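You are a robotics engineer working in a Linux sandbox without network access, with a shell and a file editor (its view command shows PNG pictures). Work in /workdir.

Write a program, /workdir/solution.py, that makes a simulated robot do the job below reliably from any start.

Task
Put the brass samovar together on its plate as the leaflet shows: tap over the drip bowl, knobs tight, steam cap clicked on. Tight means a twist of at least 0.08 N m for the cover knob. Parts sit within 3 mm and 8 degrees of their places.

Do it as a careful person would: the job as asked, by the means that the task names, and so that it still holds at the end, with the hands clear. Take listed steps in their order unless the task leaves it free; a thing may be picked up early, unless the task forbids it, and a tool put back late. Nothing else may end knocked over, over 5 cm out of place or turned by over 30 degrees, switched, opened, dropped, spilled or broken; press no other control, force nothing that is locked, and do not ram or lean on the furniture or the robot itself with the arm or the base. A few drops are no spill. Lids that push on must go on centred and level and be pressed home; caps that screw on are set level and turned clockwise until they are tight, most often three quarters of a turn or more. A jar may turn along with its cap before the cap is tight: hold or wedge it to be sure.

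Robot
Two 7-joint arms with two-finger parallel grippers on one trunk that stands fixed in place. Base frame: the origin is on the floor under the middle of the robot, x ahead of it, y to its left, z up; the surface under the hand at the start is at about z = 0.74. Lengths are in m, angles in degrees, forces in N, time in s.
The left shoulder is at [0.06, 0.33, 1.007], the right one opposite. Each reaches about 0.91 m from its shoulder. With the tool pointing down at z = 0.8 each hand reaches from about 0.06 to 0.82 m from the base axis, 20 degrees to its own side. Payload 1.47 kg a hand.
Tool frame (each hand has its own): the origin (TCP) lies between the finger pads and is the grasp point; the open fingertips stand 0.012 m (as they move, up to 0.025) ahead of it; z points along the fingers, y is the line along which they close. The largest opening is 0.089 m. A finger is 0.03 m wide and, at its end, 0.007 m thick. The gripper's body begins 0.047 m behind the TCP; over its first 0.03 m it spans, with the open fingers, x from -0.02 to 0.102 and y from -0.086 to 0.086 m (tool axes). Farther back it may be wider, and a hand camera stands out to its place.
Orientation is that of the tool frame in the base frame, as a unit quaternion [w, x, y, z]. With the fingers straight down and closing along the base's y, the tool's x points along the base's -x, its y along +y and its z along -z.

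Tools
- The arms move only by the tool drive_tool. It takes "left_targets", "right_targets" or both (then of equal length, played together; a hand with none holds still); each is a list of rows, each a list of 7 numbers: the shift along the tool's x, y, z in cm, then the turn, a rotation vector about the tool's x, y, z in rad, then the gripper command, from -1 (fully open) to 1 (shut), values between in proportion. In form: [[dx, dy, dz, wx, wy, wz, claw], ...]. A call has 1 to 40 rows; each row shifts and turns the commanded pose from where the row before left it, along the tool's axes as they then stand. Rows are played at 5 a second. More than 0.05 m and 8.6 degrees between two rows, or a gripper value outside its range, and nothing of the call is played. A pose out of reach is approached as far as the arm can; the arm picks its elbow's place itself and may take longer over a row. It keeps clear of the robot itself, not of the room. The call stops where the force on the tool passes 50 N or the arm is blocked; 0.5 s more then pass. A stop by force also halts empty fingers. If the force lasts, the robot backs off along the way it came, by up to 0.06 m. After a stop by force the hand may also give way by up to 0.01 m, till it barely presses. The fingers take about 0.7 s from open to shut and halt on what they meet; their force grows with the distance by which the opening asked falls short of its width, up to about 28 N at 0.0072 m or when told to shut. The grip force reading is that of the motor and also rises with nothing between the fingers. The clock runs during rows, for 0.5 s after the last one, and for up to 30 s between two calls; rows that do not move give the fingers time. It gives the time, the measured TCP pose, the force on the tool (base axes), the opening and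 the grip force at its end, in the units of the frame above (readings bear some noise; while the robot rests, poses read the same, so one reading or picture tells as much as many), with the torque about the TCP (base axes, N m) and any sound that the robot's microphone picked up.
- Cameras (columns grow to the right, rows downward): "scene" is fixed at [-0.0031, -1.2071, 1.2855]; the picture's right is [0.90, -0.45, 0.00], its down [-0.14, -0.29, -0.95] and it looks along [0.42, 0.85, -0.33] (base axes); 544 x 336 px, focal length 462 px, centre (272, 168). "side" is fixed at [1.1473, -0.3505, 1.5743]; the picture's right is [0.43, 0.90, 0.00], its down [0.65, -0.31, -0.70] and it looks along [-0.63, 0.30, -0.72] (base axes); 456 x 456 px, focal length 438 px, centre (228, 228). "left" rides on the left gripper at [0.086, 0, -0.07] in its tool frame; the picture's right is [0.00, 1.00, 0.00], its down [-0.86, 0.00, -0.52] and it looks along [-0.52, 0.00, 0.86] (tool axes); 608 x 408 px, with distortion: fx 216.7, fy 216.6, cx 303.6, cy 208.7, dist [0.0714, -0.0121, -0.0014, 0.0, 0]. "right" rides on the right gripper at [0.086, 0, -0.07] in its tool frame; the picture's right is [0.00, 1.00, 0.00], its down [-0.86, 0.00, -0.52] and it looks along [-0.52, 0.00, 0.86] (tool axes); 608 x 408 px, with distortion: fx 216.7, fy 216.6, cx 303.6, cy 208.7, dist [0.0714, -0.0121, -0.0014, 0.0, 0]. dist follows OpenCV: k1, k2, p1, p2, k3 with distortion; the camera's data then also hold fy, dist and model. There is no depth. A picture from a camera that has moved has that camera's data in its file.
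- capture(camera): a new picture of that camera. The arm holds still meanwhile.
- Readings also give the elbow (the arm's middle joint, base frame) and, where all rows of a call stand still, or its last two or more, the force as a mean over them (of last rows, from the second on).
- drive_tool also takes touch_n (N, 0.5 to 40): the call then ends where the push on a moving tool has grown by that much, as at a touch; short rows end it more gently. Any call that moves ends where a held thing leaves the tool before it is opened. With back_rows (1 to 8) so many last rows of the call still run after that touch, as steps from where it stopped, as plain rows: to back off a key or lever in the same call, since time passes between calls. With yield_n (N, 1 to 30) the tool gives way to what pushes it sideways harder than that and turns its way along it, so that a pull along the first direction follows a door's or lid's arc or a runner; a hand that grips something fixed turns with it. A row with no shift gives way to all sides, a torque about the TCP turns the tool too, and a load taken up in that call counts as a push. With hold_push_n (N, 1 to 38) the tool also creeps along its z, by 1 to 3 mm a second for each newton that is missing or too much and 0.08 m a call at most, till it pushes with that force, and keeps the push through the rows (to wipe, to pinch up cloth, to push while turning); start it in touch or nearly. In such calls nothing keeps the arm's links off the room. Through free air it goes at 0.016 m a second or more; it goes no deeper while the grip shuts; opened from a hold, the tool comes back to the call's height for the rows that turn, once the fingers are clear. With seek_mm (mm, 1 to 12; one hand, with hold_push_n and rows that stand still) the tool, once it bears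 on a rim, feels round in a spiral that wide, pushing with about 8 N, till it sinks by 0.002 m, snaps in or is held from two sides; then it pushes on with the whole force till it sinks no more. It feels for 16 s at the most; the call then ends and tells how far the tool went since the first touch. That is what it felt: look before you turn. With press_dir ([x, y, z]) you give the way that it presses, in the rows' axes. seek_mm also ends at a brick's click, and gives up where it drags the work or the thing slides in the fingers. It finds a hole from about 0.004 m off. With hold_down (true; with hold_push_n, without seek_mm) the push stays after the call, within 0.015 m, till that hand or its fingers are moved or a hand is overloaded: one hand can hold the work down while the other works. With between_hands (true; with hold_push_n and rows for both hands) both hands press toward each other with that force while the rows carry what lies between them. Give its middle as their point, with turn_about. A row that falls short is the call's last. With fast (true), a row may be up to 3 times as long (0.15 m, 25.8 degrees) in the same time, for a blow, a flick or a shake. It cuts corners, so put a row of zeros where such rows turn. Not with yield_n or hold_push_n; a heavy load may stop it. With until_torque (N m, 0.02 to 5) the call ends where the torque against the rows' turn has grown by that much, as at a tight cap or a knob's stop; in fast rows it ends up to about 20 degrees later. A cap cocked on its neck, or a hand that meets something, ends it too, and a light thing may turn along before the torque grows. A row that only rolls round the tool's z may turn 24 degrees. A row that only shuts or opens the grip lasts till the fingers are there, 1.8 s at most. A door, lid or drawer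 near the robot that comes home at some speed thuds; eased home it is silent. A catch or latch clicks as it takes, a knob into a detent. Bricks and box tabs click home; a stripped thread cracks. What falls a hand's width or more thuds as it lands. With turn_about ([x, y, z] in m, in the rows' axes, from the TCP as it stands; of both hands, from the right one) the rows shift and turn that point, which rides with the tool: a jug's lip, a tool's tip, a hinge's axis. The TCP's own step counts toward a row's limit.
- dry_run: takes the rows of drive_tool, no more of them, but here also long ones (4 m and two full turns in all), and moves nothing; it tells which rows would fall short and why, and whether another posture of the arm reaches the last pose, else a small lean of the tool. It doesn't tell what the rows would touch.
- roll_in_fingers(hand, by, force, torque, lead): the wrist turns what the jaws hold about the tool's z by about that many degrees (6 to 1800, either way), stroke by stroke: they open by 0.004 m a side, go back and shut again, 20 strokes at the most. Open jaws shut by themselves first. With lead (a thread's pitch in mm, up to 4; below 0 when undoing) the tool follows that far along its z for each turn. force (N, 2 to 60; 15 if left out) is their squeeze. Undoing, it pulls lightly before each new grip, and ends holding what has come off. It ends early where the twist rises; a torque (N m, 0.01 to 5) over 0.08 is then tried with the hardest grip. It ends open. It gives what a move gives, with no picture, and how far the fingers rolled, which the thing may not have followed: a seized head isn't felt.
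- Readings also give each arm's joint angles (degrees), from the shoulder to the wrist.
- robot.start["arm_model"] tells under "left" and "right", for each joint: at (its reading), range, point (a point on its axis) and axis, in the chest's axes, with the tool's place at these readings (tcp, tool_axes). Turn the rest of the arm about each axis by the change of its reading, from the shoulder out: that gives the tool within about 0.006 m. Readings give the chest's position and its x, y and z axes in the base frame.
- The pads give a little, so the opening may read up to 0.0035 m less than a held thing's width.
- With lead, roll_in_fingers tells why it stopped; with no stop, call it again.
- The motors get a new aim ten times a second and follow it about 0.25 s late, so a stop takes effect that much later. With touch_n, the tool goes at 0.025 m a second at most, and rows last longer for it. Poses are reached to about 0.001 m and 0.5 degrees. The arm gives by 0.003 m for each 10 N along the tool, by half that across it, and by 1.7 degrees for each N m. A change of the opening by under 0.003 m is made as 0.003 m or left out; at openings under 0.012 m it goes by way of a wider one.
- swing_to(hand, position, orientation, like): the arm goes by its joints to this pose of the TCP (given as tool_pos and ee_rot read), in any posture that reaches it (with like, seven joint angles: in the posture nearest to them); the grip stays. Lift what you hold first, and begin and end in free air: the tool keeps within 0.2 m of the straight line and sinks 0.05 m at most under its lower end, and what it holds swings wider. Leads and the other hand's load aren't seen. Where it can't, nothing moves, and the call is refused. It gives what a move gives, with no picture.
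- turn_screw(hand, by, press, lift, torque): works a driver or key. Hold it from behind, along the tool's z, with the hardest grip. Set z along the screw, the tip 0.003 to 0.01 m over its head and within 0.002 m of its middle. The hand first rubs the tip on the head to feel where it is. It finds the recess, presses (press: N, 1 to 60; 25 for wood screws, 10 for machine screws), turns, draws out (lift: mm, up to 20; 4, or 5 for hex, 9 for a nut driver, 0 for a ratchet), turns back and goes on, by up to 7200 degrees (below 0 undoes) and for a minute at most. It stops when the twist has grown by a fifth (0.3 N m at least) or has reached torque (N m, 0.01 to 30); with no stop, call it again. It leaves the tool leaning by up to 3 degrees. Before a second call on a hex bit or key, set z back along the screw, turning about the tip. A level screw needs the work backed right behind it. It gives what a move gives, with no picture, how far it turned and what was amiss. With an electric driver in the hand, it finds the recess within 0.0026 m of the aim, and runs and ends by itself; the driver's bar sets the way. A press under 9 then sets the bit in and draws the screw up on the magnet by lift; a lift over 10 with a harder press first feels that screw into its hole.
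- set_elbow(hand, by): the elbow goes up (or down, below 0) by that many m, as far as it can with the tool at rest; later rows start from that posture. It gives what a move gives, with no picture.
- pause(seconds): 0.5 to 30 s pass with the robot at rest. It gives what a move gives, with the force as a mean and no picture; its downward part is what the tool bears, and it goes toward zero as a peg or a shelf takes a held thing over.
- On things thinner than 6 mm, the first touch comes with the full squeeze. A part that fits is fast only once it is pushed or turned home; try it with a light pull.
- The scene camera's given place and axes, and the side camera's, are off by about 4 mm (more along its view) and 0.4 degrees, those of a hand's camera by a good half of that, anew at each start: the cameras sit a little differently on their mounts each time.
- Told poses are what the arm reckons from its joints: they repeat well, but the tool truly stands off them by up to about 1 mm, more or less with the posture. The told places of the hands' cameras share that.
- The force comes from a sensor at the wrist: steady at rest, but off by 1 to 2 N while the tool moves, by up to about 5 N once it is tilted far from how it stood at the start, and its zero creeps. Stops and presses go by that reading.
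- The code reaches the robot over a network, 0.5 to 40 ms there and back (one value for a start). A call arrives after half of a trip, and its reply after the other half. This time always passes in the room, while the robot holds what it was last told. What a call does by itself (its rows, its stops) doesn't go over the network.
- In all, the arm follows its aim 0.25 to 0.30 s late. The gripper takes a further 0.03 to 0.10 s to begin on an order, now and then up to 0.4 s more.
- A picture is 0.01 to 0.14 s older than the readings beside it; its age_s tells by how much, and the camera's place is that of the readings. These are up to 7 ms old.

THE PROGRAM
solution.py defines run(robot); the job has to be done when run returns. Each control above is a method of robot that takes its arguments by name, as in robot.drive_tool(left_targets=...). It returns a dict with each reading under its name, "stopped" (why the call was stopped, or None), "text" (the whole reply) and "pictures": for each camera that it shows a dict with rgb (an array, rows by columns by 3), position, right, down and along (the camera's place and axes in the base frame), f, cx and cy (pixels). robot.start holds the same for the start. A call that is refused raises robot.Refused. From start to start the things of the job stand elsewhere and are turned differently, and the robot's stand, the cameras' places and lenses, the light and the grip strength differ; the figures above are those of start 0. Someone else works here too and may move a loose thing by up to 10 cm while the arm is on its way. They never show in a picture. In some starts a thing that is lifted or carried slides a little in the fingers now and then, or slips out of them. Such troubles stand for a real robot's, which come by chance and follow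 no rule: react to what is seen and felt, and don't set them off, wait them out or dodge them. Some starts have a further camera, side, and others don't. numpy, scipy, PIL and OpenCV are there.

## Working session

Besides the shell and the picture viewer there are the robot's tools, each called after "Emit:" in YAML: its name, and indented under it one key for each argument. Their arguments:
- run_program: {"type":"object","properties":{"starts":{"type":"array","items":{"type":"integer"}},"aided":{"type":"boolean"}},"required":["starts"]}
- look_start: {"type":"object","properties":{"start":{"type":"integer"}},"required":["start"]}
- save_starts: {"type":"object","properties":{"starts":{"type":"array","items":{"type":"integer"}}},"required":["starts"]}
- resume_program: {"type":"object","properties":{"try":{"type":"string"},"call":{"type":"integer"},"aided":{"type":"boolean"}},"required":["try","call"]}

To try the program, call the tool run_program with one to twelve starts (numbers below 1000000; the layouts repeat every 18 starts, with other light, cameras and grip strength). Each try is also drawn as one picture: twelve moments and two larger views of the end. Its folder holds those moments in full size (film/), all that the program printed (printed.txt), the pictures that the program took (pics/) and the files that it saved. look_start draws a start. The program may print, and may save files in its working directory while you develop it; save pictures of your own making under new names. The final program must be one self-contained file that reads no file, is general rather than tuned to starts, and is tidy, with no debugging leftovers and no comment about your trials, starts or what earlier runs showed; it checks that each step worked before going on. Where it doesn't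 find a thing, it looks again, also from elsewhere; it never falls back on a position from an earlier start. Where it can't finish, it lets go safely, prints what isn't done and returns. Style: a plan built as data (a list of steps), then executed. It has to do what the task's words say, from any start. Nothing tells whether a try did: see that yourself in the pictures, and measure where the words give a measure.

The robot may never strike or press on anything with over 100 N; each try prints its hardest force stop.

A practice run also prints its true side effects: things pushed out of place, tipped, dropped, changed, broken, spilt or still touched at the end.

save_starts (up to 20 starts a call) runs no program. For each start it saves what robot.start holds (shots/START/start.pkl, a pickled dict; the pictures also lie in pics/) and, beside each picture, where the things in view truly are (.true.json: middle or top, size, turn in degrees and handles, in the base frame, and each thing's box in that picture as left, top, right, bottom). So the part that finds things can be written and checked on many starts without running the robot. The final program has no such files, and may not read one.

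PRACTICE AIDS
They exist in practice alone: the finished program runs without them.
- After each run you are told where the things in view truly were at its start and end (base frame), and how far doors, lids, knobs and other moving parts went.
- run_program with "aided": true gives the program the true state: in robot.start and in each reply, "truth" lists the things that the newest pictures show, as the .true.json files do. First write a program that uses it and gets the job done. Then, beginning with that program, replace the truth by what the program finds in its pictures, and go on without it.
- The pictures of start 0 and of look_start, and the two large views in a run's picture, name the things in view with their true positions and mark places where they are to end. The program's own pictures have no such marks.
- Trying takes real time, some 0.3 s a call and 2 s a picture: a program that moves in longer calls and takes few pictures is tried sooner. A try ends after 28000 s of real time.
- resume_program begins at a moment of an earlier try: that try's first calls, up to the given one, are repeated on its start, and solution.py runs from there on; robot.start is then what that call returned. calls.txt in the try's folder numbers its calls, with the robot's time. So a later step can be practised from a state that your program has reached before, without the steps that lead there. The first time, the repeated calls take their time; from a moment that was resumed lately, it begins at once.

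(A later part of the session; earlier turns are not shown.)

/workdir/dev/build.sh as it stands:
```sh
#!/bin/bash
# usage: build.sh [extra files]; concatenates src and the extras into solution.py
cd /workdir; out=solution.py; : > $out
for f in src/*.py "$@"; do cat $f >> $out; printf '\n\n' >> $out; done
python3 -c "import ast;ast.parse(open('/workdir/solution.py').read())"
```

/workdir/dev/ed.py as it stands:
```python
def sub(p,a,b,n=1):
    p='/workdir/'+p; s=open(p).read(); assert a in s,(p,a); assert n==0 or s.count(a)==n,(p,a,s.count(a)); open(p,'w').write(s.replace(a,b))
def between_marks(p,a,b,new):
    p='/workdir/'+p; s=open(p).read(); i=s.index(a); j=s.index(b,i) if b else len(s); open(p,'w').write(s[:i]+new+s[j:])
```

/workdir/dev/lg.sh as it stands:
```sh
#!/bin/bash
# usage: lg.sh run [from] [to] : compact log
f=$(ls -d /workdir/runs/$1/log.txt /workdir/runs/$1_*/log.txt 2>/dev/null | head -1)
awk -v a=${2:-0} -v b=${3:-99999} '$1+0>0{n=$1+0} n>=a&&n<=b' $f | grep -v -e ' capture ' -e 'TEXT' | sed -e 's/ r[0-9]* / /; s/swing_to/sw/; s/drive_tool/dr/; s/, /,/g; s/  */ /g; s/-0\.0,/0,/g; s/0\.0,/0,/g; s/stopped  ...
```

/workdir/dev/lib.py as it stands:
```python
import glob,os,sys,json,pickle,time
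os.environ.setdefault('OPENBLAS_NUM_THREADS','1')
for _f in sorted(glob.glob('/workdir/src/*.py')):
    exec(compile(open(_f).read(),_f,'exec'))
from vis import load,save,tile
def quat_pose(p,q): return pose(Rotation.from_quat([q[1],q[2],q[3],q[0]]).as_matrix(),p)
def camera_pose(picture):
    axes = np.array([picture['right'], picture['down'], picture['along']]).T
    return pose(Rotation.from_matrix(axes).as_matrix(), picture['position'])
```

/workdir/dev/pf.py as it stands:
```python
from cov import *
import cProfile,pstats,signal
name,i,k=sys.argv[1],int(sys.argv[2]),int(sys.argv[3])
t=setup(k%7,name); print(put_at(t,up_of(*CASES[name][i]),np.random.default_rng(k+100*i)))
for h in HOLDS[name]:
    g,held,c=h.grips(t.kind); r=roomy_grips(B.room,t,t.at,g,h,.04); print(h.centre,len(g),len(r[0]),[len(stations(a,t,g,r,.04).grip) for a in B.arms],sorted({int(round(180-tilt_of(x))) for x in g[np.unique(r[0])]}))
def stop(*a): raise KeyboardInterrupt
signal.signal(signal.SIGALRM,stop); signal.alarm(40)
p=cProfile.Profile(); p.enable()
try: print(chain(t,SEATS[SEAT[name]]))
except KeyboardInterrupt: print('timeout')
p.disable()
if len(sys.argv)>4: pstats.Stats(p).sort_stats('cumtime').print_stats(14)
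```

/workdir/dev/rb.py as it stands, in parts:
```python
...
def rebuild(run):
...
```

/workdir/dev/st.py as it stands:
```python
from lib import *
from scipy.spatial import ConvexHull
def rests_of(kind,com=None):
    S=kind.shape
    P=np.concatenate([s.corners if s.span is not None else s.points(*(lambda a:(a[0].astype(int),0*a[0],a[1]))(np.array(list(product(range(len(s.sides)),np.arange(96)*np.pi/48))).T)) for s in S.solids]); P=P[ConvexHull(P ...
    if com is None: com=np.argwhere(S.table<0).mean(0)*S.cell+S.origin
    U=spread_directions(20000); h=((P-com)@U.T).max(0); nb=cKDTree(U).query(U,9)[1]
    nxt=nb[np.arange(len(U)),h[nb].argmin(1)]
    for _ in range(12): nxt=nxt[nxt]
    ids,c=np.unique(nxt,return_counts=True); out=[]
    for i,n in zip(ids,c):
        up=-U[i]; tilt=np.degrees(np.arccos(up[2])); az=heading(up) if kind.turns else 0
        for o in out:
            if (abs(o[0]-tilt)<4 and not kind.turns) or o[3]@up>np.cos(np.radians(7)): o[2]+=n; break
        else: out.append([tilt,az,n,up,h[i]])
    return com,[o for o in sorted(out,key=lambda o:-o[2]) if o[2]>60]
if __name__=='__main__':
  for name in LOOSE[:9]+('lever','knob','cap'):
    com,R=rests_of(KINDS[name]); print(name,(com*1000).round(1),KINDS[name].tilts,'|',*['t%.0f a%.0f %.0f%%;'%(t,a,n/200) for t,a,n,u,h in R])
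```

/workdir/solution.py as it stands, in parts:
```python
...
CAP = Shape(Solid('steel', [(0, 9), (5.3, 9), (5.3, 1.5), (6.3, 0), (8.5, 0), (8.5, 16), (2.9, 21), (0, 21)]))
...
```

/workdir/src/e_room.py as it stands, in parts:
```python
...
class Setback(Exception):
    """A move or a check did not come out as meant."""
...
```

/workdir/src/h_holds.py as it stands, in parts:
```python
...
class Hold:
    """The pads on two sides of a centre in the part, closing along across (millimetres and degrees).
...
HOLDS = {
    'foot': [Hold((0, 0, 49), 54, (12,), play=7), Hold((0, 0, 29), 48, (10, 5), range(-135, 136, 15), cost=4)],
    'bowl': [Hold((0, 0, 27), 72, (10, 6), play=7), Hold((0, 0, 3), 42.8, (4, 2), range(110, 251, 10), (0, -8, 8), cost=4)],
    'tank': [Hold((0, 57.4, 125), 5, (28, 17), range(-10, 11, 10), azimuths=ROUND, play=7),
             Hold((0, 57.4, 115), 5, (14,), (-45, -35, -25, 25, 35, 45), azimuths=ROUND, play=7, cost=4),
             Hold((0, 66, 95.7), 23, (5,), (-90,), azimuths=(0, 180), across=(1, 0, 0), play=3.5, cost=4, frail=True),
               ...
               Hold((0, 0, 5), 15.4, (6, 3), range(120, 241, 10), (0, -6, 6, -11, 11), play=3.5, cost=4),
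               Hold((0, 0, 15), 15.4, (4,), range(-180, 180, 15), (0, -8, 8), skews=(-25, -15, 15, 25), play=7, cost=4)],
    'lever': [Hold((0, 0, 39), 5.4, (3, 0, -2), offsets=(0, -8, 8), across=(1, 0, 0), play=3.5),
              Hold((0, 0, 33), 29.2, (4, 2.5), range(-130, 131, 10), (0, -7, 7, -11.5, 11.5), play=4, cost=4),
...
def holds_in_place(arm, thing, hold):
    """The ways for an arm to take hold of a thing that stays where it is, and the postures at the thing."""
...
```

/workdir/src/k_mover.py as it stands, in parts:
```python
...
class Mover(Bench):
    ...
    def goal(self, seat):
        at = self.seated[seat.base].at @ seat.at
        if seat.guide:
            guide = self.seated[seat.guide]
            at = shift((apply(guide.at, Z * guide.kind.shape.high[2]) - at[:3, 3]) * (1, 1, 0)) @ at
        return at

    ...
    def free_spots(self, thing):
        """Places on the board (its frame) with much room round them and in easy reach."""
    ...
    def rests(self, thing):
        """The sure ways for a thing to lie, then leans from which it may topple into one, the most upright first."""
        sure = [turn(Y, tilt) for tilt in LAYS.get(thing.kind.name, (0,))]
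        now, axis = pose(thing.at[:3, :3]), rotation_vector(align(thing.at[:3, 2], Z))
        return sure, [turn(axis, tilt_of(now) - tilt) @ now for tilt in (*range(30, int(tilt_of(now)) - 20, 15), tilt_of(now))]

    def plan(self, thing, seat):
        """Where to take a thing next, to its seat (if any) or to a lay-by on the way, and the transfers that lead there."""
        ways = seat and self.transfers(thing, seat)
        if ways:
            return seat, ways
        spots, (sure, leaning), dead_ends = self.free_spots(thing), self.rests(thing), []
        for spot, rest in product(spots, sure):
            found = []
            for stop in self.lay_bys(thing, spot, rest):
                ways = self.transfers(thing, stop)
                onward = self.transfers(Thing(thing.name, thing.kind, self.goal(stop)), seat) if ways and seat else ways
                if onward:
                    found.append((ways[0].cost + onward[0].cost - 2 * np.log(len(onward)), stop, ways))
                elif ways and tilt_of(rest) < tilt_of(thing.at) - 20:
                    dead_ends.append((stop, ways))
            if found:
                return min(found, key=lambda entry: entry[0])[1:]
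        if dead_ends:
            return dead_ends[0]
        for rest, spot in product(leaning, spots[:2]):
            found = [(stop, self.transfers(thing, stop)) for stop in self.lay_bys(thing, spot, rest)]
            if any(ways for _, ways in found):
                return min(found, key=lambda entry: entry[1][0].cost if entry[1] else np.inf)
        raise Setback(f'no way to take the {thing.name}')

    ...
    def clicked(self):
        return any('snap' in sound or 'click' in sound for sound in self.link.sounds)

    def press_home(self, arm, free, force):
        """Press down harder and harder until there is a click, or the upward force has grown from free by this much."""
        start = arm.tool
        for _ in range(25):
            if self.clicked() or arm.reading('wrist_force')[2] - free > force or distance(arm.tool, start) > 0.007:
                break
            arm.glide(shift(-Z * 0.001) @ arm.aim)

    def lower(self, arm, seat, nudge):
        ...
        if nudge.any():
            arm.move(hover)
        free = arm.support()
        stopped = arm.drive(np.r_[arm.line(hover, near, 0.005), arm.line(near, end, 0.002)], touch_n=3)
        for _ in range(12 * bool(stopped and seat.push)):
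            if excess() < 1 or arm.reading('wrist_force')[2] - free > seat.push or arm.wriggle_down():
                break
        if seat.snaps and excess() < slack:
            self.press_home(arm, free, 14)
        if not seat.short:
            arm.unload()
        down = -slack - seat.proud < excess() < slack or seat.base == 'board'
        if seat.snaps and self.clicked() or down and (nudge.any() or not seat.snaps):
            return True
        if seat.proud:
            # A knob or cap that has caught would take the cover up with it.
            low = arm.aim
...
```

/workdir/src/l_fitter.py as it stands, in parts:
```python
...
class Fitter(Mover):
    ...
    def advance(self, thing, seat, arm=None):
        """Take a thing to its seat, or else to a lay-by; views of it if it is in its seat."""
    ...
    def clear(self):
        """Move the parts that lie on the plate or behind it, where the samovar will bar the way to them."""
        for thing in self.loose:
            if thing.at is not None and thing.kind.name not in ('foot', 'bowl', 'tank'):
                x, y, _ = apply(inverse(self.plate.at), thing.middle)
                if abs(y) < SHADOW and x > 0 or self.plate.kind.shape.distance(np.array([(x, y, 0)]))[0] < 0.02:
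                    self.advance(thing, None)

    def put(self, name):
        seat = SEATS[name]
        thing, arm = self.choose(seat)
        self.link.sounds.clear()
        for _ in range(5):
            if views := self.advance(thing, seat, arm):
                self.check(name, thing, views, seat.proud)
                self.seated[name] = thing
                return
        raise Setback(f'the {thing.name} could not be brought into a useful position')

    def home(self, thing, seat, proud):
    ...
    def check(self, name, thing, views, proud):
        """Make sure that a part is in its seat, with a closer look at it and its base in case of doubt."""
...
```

```bash
cd /workdir/dev; W=200 ./lg.sh 043_start103 680 700; W=200 ./lg.sh 043_start103 1055 1070 | grep '#'; for r in ../runs/0{28,29,3,41}*/log.txt; do grep -B1 "'snap'" $r | grep -o "F \[[^]]*\]" | tr '\n' ' '; done; echo
```

```text
 # sight cap 1 [0.58 0.68] 
682 t1153.5 dr left 1x[-0.02,-0.08,-0.05,0,0,0.0] c1.00 [0.5118,-0.0876,0.9643] F [-0.5,1.0,2.2] M [-0.12,0.26,-0.34] gap 0.0168 27.0 
683 t1154.5 pause right {'seconds': 0.5} [0.516,-0.0908,1.0501] F [1.3,-0.1,0.4] M [0.01,0.17,-0.01] gap 0.0248 0.1 
684 t1156.7 dr left 10x[-2.34,0.01,0,0,0,0.0] c1.00 {'touch_n': 3} [0.5118,-0.0878,0.9487] F [-0.8,0.8,2.5] M [-0.15,0.31,-0.35] gap 0.0168 26.9 STOP8 
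685 t1158.2 dr left 5x[-0.15,0,0,0,0,0.0] c1.00 [0.5116,-0.0878,0.9479] F [-0.6,0.9,2.5] M [-0.14,0.3,-0.34] gap 0.0168 26.9 
686 t1159.8 dr left 5x[-0.15,0,0,0,0,0.0] c1.00 [0.5116,-0.0882,0.9454] F [-0.5,0.9,2.5] M [-0.14,0.29,-0.34] gap 0.0168 26.9 
687 t1160.6 dr left 1x[-0.1,0,0,0,0,0.0] c1.00 [0.5116,-0.0882,0.9455] F [-0.5,0.9,2.3] M [-0.14,0.28,-0.33] gap 0.0168 26.2 
688 t1161.3 dr left 1x[-0.1,0,0,0,0,0.0] c1.00 [0.5119,-0.0883,0.9444] F [-0.4,0.9,2.3] M [-0.13,0.27,-0.31] gap 0.0168 26.6 
689 t1162.1 dr left 1x[-0.1,0,0,0,0,0.0] c1.00 [0.5122,-0.088,0.9441] F [-1.2,0.7,4.6] M [-0.1,0.24,-0.33] gap 0.0168 26.7 
690 t1162.9 dr left 1x[-0.1,0,0,0,0,0.0] c1.00 [0.5122,-0.0881,0.944] F [-1.4,1.1,6.7] M [-0.09,0.23,-0.33] gap 0.0168 26.8 
691 t1163.6 dr left 1x[-0.1,0,0,0,0,0.0] c1.00 [0.5122,-0.0882,0.9439] F [-1.9,1.1,8.3] M [-0.07,0.22,-0.29] gap 0.0168 26.6 
692 t1164.4 dr left 1x[-0.1,0,0,0,0,0.0] c1.00 [0.5122,-0.0883,0.9439] F [-2.5,1.6,9.8] M [-0.05,0.2,-0.33] gap 0.0168 26.9 
693 t1165.2 dr left 1x[-0.1,0,0,0,0,0.0] c1.00 [0.512,-0.0883,0.9438] F [-3.0,1.8,11.2] M [-0.01,0.16,-0.33] gap 0.0168 26.9 
694 t1165.9 dr left 1x[-0.1,0,0,0,0,0.0] c1.00 [0.512,-0.0884,0.9436] F [-3.5,2.0,12.5] M [0.01,0.13,-0.32] gap 0.0168 27.1 
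695 t1166.7 dr left 1x[-0.1,0,0,0,0,0.0] c1.00 [0.5118,-0.0884,0.9428] F [-3.8,1.3,13.1] M [0.02,0.18,-0.26] gap 0.0168 26.7 {'heard': 'snap'}
696 t1167.4 dr left 1x[0.61,0,0,0,0,0.0] c1.00 [0.5119,-0.0884,0.943] F [-0.5,0.7,3.8] M [-0.12,0.18,-0.32] gap 0.0168 27.3 
 # lower True [-0.2 -0.7 -0.6]
697 t1168.4 dr left 1x[0,0,0,0,0,0.0] c0.44 [0.5119,-0.0884,0.9429] F [-0.7,0.7,2.6] M [-0.14,0.29,-0.32] gap 0.0248 0.1 
698 t1169.8 dr left 4x[0,0,-5.0,0,0,0.0] c0.44 [0.4695,-0.114,0.9436] F [0.2,1.0,2.4] M [-0.13,0.28,-0.29] gap 0.0248 0.1 
 # sits cap 1 [1. 0.63] 
 # off [-0.4 -0.9 -0.8] 0.3 0.0
 # [put steam cap 573-700 t1170 c38]
== click steam cap
 # [click steam cap 700-700 t1170 c0]
== put left knob
 # sits lid 1 [1. 0.67] 
 # off [ 0.3 -0.3 0.9] 0.4 -0.0
 # [put teapot top 973-1055 t1820 c27]
 # sits lever 1 [0. 0.19] 
 # off [-0.3 0.3 0.9] 0.1 -0.2
 # sits lever 1 [1. 0.53] 
 # off [0.1 1.9 1.9] 1.5 0.1
 # [inspect 1055-1068 t1842 c5]
F [-0.9, 0.7, 8.0] F [-2.5, 1.2, 9.3] F [-0.6, 4.3, -4.9] F [-1.9, -0.7, 9.1] F [-2.6, -1.2, 9.5] F [-0.3, -0.5, -0.3] F [-0.7, 0.6, 8.5] F [-1.5, 1.2, 9.3] F [-1.9, 1.2, 8.6] F [-2.2, 1.4, 9.0] F [0.3, 1.0, 8.5] F [-1.1, 1.1, 9.7] F [-0.2, 0.6, 9.0] F [-1.4, 1.1, 9.6] F [-1.0, 0.9, 8.5] F [-1.7, 1.3, 9.1] F [-0.8, -1.1, 8.7] F [-1.6, -2.1, 9.0] F [-0.6, 0.2, 7.3] F [-1.4, 0.3, 9.0] F [-0.5, 0.0, 8.3] F [-1.0, 0.5, 8.4] F [-0.9, -0.1, 9.1] F [-1.1, -0.3, 9.4] F [-0.7, 0.9, 8.6] F [-1.9, 0.3, 9.2] F [-0.5, 1.5, 7.6] F [-2.1, 2.1, 8.9] F [-1.6, 0.9, 8.4] F [-2.8, 1.3, 8.9] F [-0.4, 0.2, 8.3] F [-1.9, 1.8, 9.3] F [-0.4, 1.2, 8.7] F [-0.4, 0.9, 8.5] F [-0.5, 1.1, 9.4] F [-2.0, 2.2, 10.2] F [-0.4, 0.6, 8.8] F [-1.8, 0.9, 9.5] F [-1.0, 0.2, 8.2] F [-0.2, -0.1, 6.9] F [-0.7, -1.0, 9.2] F [-0.9, -1.7, 9.8] F [-0.6, 0.3, 8.6] F [-1.5, 0.7, 9.2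] F [-0.9, 0.4, 8.7] F [-2.5, 1.9, 9.2] F [-1.1, 1.2, 8.1] F [-2.3, 1.8, 8.5] F [-1.4, 0.6, 8.3] F [-2.4, 1.6, 9.2] F [-1.0, 1.4, 7.7] F [-1.8, 1.3, 8.7] grep: ../runs/029*/log.txt: No such file or directory
```

```bash
cd /workdir/dev; python3 - <<'E'
from ed import *
sub('src/k_mover.py',"self.press_home(arm, free, 14)","self.press_home(arm, free, 16)")
E
(timeout 280 python3 cov.py 5 handle knob > a.txt 2>&1 &); timeout 280 python3 cov.py 4 tank lid:01 pot:012 foot > b.txt 2>&1; sleep 2; cat a.txt b.txt
```

```text
handle 48 180 4/5 [0 0.24,0.11 X]; ok; ok; ok; ok 51s
tank 44 69 4/4 ok; ok; ok; ok 6s
tank 44 -101 4/4 L0/0 ok; ok; ok; ok 8s
tank 44 178 4/4 ok; ok; ok; ok 1s
tank 71 -65 4/4 ok; ok; L0/0 ok; ok 7s
tank 95 54 4/4 L0/0 ok; ok; ok; ok 6s
tank 74 164 4/4 ok; ok; ok; L74/74 ok 29s
lid 0 0 4/4 ok; ok; ok; ok 5s
lid 133 0 3/4 L30/0 ok; L60/0 ok; [2 0.03,0.27 X]; L30/0 ok 13s
pot 0 0 4/4 ok; ok; ok; ok 5s
pot 60 30 4/4 ok; ok; ok; ok 3s
pot 60 150 4/4 L30/0 ok; ok; ok; ok 30s
foot 0 0 4/4 ok; ok; ok; ok 2s
foot 113 0 1/4 [0 0.11,0.30 X]; [1 0.00,0.30 X]; [2 0.03,0.27 X]; L30/0 ok 6s
```

```bash
cd /workdir/dev; python3 - <<'E'
from ed import *
sub('src/h_holds.py',"Hold((0, 0, 29), 48, (10, 5), range(-135, 136, 15), cost=4)]","Hold((0, 0, 46), 54, (10, 5), range(-135, 136, 15), cost=4)]")
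E
timeout 100 python3 cov.py 6 foot:1; cat a.txt; python3 pf.py handle 0 0; python3 pf.py lid 1 2
```

```text
foot 113 0 6/6 L30/0 ok; L30/0 ok; L30/0 ok; ok; ok; L45/0 ok 13s
handle 48 180 4/5 [0 0.24,0.11 X]; ok; ok; ok; ok 51s
(0.2424848982294204, 0.11090120679786708)
(20.7, 0, 26.6) 2160 140 [0, 0] [0, 5, 10, 15, 20, 25, 30, 35, 40, 45, 50, 55, 60, 65, 70, 75, 80, 85, 90, 95, 100, 105, 110]
(0, 0, 15) 410 128 [0, 0] [0, 10, 20, 30, 40, 50, 60, 70, 80, 90, 100, 110]
(0, 0, 5) 244 0 [0, 0] []
(0, 0, 15) 296 51 [0, 0] [21, 33, 38, 47, 50, 61, 76, 90, 104]
timeout
(0.025783054452068188, 0.2720228928335909)
(0, 0, 25) 40 0 [0, 0] []
(0, 0, 8.5) 26 1 [0, 0] [90]
X
```

```bash
cd /workdir/dev; python3 - <<'E'
from ed import *
sub('src/k_mover.py',"""        spots, (sure, leaning), dead_ends = self.free_spots(thing), self.rests(thing), []
""","""        if not any(holds_in_place(arm, thing, hold)[0] for hold in HOLDS[thing.kind.name] for arm in self.arms):
            raise Setback(f'the {thing.name} is out of reach')
        spots, (sure, leaning), dead_ends = self.free_spots(thing), self.rests(thing), []
""")
E
cat a.txt; pgrep -f cov.py; (timeout 120 python3 cov.py 4 knob:123 > b.txt 2>&1 &) ; python3 pf.py handle 1 0 p | cut -c1-150 | head -40; sleep 20; cat b.txt
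```

```text
handle 48 180 4/5 [0 0.24,0.11 X]; ok; ok; ok; ok 51s
13844
13846
(0.10651823159619159, -0.2195822286411483)
(20.7, 0, 26.6) 2160 0 [0, 0] []
(0, 0, 15) 410 35 [0, 20] [160, 170, 180]
(0, 0, 5) 244 60 [0, 51] [140, 150, 160, 170, 180]
(0, 0, 15) 296 7 [0, 11] [147, 159]
timeout
         5949611 function calls (5949609 primitive calls) in 40.000 seconds

   Ordered by: cumulative time
   List reduced from 262 to 14 due to restriction <14>

   ncalls  tottime  percall  cumtime  percall filename:lineno(function)
        1    0.000    0.000   40.000   40.000 /workdir/dev/cov.py:36(chain)
        1    0.000    0.000   40.000   40.000 /workdir/src/k_mover.py:90(plan)
      645    0.383    0.001   38.678    0.060 /workdir/src/h_holds.py:94(roomy_grips)
       81    0.001    0.000   38.496    0.475 /workdir/src/k_mover.py:47(transfers)
       81    0.025    0.000   38.493    0.475 /workdir/src/h_holds.py:144(transfers)
     5153    0.122    0.000   37.909    0.007 /workdir/src/e_room.py:74(hand_room)
     4498    8.675    0.002   35.261    0.008 /workdir/src/e_room.py:54(clearance)
    32237    3.102    0.000   17.667    0.001 /workdir/src/a_geometry.py:253(distance)
    32237    8.086    0.000    8.086    0.000 {built-in method scipy.ndimage._nd_image.geometric_transform}
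   258801    4.502    0.000    4.502    0.000 {method 'reduce' of 'numpy.ufunc' objects}
   176255    3.247    0.000    3.275    0.000 /workdir/src/a_geometry.py:57(apply)


knob 76 0 4/4 L90/90 ok; ok; ok; ok 29s
knob 131 0 4/4 ok; L90/90 ok; ok; ok 17s
```

```bash
cd /workdir/dev; pkill -f cov.py; python3 st.py | grep -e handle -e lever -e lid -e knob -e cap| sort -u; (timeout 200 python3 cov.py 2 handle:1 > a.txt 2>&1 &); timeout 200 python3 cov.py 3 handle:234567 > b.txt 2>&1; cat a.txt b.txt
```

```text
cap [-0.  -0.  10.4] (0, 90, 138) | t90 a0 66%; t138 a0 21%; t1 a0 11%; t179 a0 2%;
handle [16.4 -0.  24.1] (0, 22, 43, 63, 90, 120, 145, 160, 200, 270, 325) | t48 a180 24%; t166 a-0 23%; t91 a46 7%; t177 a-2 6%; t59 a180 5%; t92 a-0 5%; t91 a-46 4%; t126 a180 3%; t94 a-180 3%; t154 a-180 3%; t115 a180 2%; t85 a180 2%; t133 a180 2%; t60 a-79 2%; t69 a-180 2%; t103 a-180 2%; t168 a179 1%; t143 a-180 1%; t101 a-45 1%; t69 a-69 1%; t74 a-63 0%;
knob [-0.  -0.  18.4] (0, 70, 90, 130, 180) | t90 a0 50%; t76 a0 26%; t131 a0 14%; t179 a0 7%; t1 a0 3%;
lever [-0.  -0.  26.9] (0, 85, 100) | t101 a176 21%; t100 a-4 21%; t101 a6 17%; t97 a-167 14%; t73 a-90 4%; t73 a92 4%; t100 a-176 3%; t76 a52 3%; t73 a80 2%; t73 a100 2%; t73 a-102 2%; t74 a-113 1%; t73 a-82 1%; t75 a-122 1%; t73 a108 1%; t73 a-75 1%; t150 a-90 1%; t151 a90 1%; t73 a72 1%; t1 a158 1%;
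lid [-0.  -0.   8.9] (0, 25, 130) | t133 a0 47%; t1 a0 46%; t91 a0 6%; t179 a0 1%;
handle 166 0 2/2 L120/160 L90/43 ok; L90/43 ok 194s
handle 91 46 0/3 [0 0.05,-0.39 X]; [1 0.26,0.01 X]; [2 -0.02,0.27 X] 5s
handle 59 180 3/3 L43/43 ok; ok; ok 4s
handle 92 0 3/3 L30/43 ok; ok; L30/43 ok 122s
handle 126 180 3/3 L43/43 ok; L43/43 ok; L43/43 ok 21s
handle 94 180 3/3 L43/43 ok; L43/43 ok; L43/43 ok 13s
```

```bash
cd /workdir/dev; python3 - <<'E'
from ed import *
sub('src/h_holds.py',"""               Hold((0, 0, 15), 15.4, (4,), range(-180, 180, 15), (0, -8, 8), skews=(-25, -15, 15, 25), play=7, cost=4)],
""","""               Hold((0, 0, 15), 15.4, (4,), range(-180, 180, 15), (0, -8, 8), skews=(-25, -15, 15, 25), play=7, cost=4),
               Hold((20.7, 0, 26.6), 13.2, (6, 3), offsets=(0, -8, 8), across=(0, 0, 1), play=4, cost=4)],
""")
E
(timeout 100 python3 cov.py 4 handle:4 > a.txt 2>&1 &); timeout 100 python3 cov.py 5 handle:2 > b.txt 2>&1; sleep 5; cat a.txt b.txt
```

```text
handle 92 0 4/4 ok; ok; ok; ok 8s
handle 91 46 5/5 ok; ok; ok; ok; ok 6s
```

```bash
cd /workdir; cp -r src src_bak6; cat > dev/tidy.sh <<'E'
#!/bin/bash
cd /workdir; dev/build.sh; python3 - <<'P'
import re,ast,collections
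s=open('/workdir/solution.py').read().rstrip()+'\n'; s=re.sub(r'\n{4,}','\n\n\n',s); open('/workdir/solution.py','w').write(s)
words=collections.Counter(re.findall(r'\w+',s)); T=ast.parse(s); names=set()
for n in ast.walk(T):
    if isinstance(n,(ast.FunctionDef,ast.ClassDef)): names.add(n.name)
    if isinstance(n,ast.Name) and isinstance(n.ctx,ast.Store): names.add(n.id)
    if isinstance(n,ast.alias): names.add(n.asname or n.name)
print('lines',s.count('\n'),'longest',max(map(len,s.split('\n'))),'used once:',[n for n in names if words[n]<2])
import builtins
loaded={n.id for n in ast.walk(T) if isinstance(n,ast.Name) and isinstance(n.ctx,ast.Load)}; args={n.arg for n in ast.walk(T) if isinstance(n,ast.arg)}|{n.name for n in ast.walk(T) if isinstance(n,ast.ExceptHandler)}
print('undefined:',loaded-names-args-set(dir(builtins)))
P
E
chmod +x dev/tidy.sh; dev/tidy.sh; cp solution.py dev/tidy_044.py; diff dev/tidy_042.py solution.py | grep '^>' | head -120; cd dev; cat > t12.py <<'E'
from rb import *
import os
os.remove('rb_042_start108.pkl'); B=rebuild('042_start108')
E
timeout 250 python3 t12.py
```

```text
lines 2568 longest 140 used once: []
undefined: set()
> from functools import cache, cached_property, partial
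>     Kind('lever', LEVER, 'brass', 2, (0, 85, 100)),
>     Kind('cap', CAP, 'steel', 0, (0, 90, 138)),
>         """The heights at which something near this place may rest: on the cover, the board or the table."""
>         for thing in self.known():
>             x, y, z = apply(inverse(thing.at), place)
>             if thing.kind.shape is COVER and 0.026 < np.hypot(x, y) < 0.06 and 0 < z < 0.04:
>                 return [thing.at[2, 3] + 0.009]
> def spots(kind, views, low, high, others):
>     while len(found) < (5 if kind.shape.radius > 0.055 else 18) and strength.max() > 0.04:
> def search(thing, views, places, room):
>     """The merit of the best pose for a loose thing at one of these rough places, if any, and that pose."""
>     return identify(thing, views, places, room, max(0.012, 0.8 * thing.kind.core.shape.radius)) if places else (0, None)
>         self.load = self.in_hand = self.as_taken = self.held_at = None
>     'foot': [Hold((0, 0, 49), 54, (12,), play=7), Hold((0, 0, 46), 54, (10, 5), range(-135, 136, 15), cost=4)],
>     'bowl': [Hold((0, 0, 27), 72, (10, 6), play=7), Hold((0, 0, 3), 42.8, (4, 2), range(110, 251, 10), (0, -8, 8), cost=4)],
>                Hold((0, 0, 15), 15.4, (4,), range(-180, 180, 15), (0, -8, 8), skews=(-25, -15, 15, 25), play=7, cost=4),
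>                Hold((20.7, 0, 26.6), 13.2, (6, 3), offsets=(0, -8, 8), across=(0, 0, 1), play=4, cost=4)],
>               Hold((0, 0, 33), 29.2, (4, 2.5), range(-130, 131, 10), (0, -7, 7, -11.5, 11.5), play=4, cost=4),
>               Hold((0, 0, 19.7), 16, (4, 2.5), range(-140, 141, 10), (0, -7, 7, -11.5, 11.5), play=3, cost=4)],
>     'crown': [Hold((0, 0, 29.5), 60, (9, 5), play=6), Hold((0, 0, 6), 48, (7, 4), range(90, 271, 15), cost=4)],
>             Hold((0, 0, 34), 82.6, (8,), range(-75, 76, 15), azimuths=(-30, -15, 0, 15, 30), across=(1, 0, 0), cost=2),
>             Hold((0, 0, 34), 82.6, (8,), range(-180, 180, 15), azimuths=range(-45, 46, 15), across=(1, 0, 0), cost=4)],
> LAYS = {'handle': (43, 60, 75, 90, 105), 'lever': (100, 0), 'tube': (0, 90), 'cap': (0, 90), 'knob': (0, 90), 'crown': (0, 76)}
>     """Ways to take a thing, raise it by rise, and lower it by lift to the goal pose; the cheapest first.
>     A grip is dear if its camera ends below the goal, from where it cannot see the seat."""
>                 blind = ramp((goal - leaves.at[j[0]] @ held[number] @ MOUNT)[2, 3], -0.02, 0.02)
>                 total = costs[number] + 5 * blind + takes.cost[i] + onward.min(1) + arm.effort(takes.back[i]) / 2
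>     def spots(self, thing, views, around=None):
>         """Likely places for a thing on the board or the table, anywhere or just around a place."""
>         low, high = self.board.at[:3, 3] + np.array([(-0.21, -0.58, -0.012), (0.42, 0.57, 0)])
>         if around is not None:
>             low, high = np.maximum(low, around - 0.17), np.minimum(high, around + 0.17)
>         return spots(thing.kind.core, views, low, high, self.room.known(thing))
>     def look_around(self, points, reach):
>         """Views of these points from three sides."""
>         views = []
>             views += self.look(self.nearer_arm(points.mean(0)), points, reach, (58, 45, 75), views)
>     def hunt(self, thing, views, places):
>         """Examine the likeliest of the places that places(views) gives for a lost thing; close views of it, or None."""
>             sure, thing.at = search(thing, views, places(views), self.room)
>     def grounds(self, thing):
>         """Where to look for a lost thing, in turn: views, and a function that gives likely places in them."""
>             place = np.array([*apply(thing.last, thing.kind.shape.middle)[:2], self.room.table + 0.02])
>             yield self.look_around(place + 0.1 * COMPASS[::7] * (1, 1, 0), 0.28), partial(self.spots, thing, around=place)
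>         yield self.sweep(), partial(self.spots, thing)
>         for cover in self.room.known():
>             if cover.kind.shape is COVER and thing.kind.name in ('cap', 'knob'):
>                 ring = np.array([apply(cover.at @ turn(Z, angle), (0.043, 0, 0.018)) for angle in range(0, 360, 20)])
>                 yield self.look_around(ring, 0.18), lambda views: list(ring)
>         yield self.sweep(0.07), partial(self.spots, thing)
> 
>     def find(self, thing):
>         """Look for a lost thing until it is found; close views of it."""
>         for views, places in self.grounds(thing):
>             if close := self.hunt(thing, views, places):
>                 self.room.missing.discard(thing)
>                 return close
>         self.room.missing.add(thing)
>         raise Setback(f'the {thing.name} was not found')
>             sure, thing.at = search(thing, views, self.spots(thing, views), self.room)
>                 self.hunt(thing, views, partial(self.spots, thing))
>     push: the force (N) with which it may be helped in; snaps: whether it clicks on; guide: what it has to go over,
>     if not the base."""
>     snaps: bool = False
>     'steam cap': Seat('cap', 'cover', placed(-43.3, 0, 10.6), 6.7, 20, proud=1.6, push=6, snaps=True),
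>         if not any(holds_in_place(arm, thing, hold)[0] for hold in HOLDS[thing.kind.name] for arm in self.arms):
>             raise Setback(f'the {thing.name} is out of reach')
>         arm.as_taken = arm.in_hand
>         moved = Thing(thing.name, thing.kind, arm.tool @ arm.as_taken)
>             thing.at, firm, expected = moved.at, slid, arm.tool @ arm.as_taken
>     def clicked(self):
>         return any('snap' in sound or 'click' in sound for sound in self.link.sounds)
> 
>     def press_home(self, arm, free, force):
>         """Press down harder and harder until there is a click, or the upward force has grown from free by this much."""
>         start = arm.tool
>         for _ in range(25):
>             if self.clicked() or arm.reading('wrist_force')[2] - free > force or distance(arm.tool, start) > 0.007:
>                 break
>             arm.glide(shift(-Z * 0.001) @ arm.aim)
> 
>         """Let the load down until it bears; whether that is in its seat. Unless it is nudged, a cap has to click."""
>         if seat.snaps and excess() < slack:
>             self.press_home(arm, free, 16)
>         down = -slack - seat.proud < excess() < slack or seat.base == 'board'
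>         if seat.snaps and self.clicked() or down and (nudge.any() or not seat.snaps):
>         """Press the cap home, with the shut fingers' tips where they reach it; the arm that did."""
>         free = arm.reading('wrist_force')[2]
>         self.press_home(arm, free, 20)
tank 1 0.93 [0.683 0.184 0.802]
pot 1 0.64 [ 0.58  -0.306  0.786]
tube 1 0.84 [0.457 0.519 0.759]
cover 1 0.77 [ 0.385 -0.199  0.763]
foot 1 0.82 [0.332 0.134 0.776]
bowl 1 0.79 [0.32  0.27  0.769]
crown 1 0.66 [ 0.52  -0.171  0.77 ]
lid 1 0.63 [ 0.685 -0.032  0.755]
handle 1 0.71 [ 0.426 -0.398  0.757]
handle 2 0.65 [0.51  0.355 0.757]
lever 1 0.65 [0.568 0.438 0.765]
knob 1 0.84 [ 0.566 -0.475  0.75 ]
knob 2 0.78 [ 0.43  -0.306  0.762]
cap 1 0.55 [ 0.492 -0.285  0.76 ]
```

```bash
cd /workdir/dev; python3 - <<'E'
from ed import *
sub('src/l_fitter.py',"""        self.link.sounds.clear()
        for _ in range(5):
            if views := self.advance(thing, seat, arm):
                self.check(name, thing, views, seat.proud)
""","""        for _ in range(5):
            if views := self.advance(thing, seat, arm):
                if seat.snaps and self.clicked():
                    thing.at = self.goal(seat)
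                else:
                    self.check(name, thing, views, seat.proud)
""")
sub('src/k_mover.py',"""        arm.as_taken = arm.in_hand
""","""        arm.as_taken = arm.in_hand
        if thing.kind.shape is CAP:
            self.link.sounds.clear()
""")
sub('src/k_mover.py',"""    def clicked(self):
""","""    def clicked(self):
        \"\"\"Whether a click has been heard since the cap was taken.\"\"\"
""")
E
./tidy.sh; cp ../solution.py tidy_044.py
```

```text
lines 2573 longest 140 used once: []
undefined: set()
```

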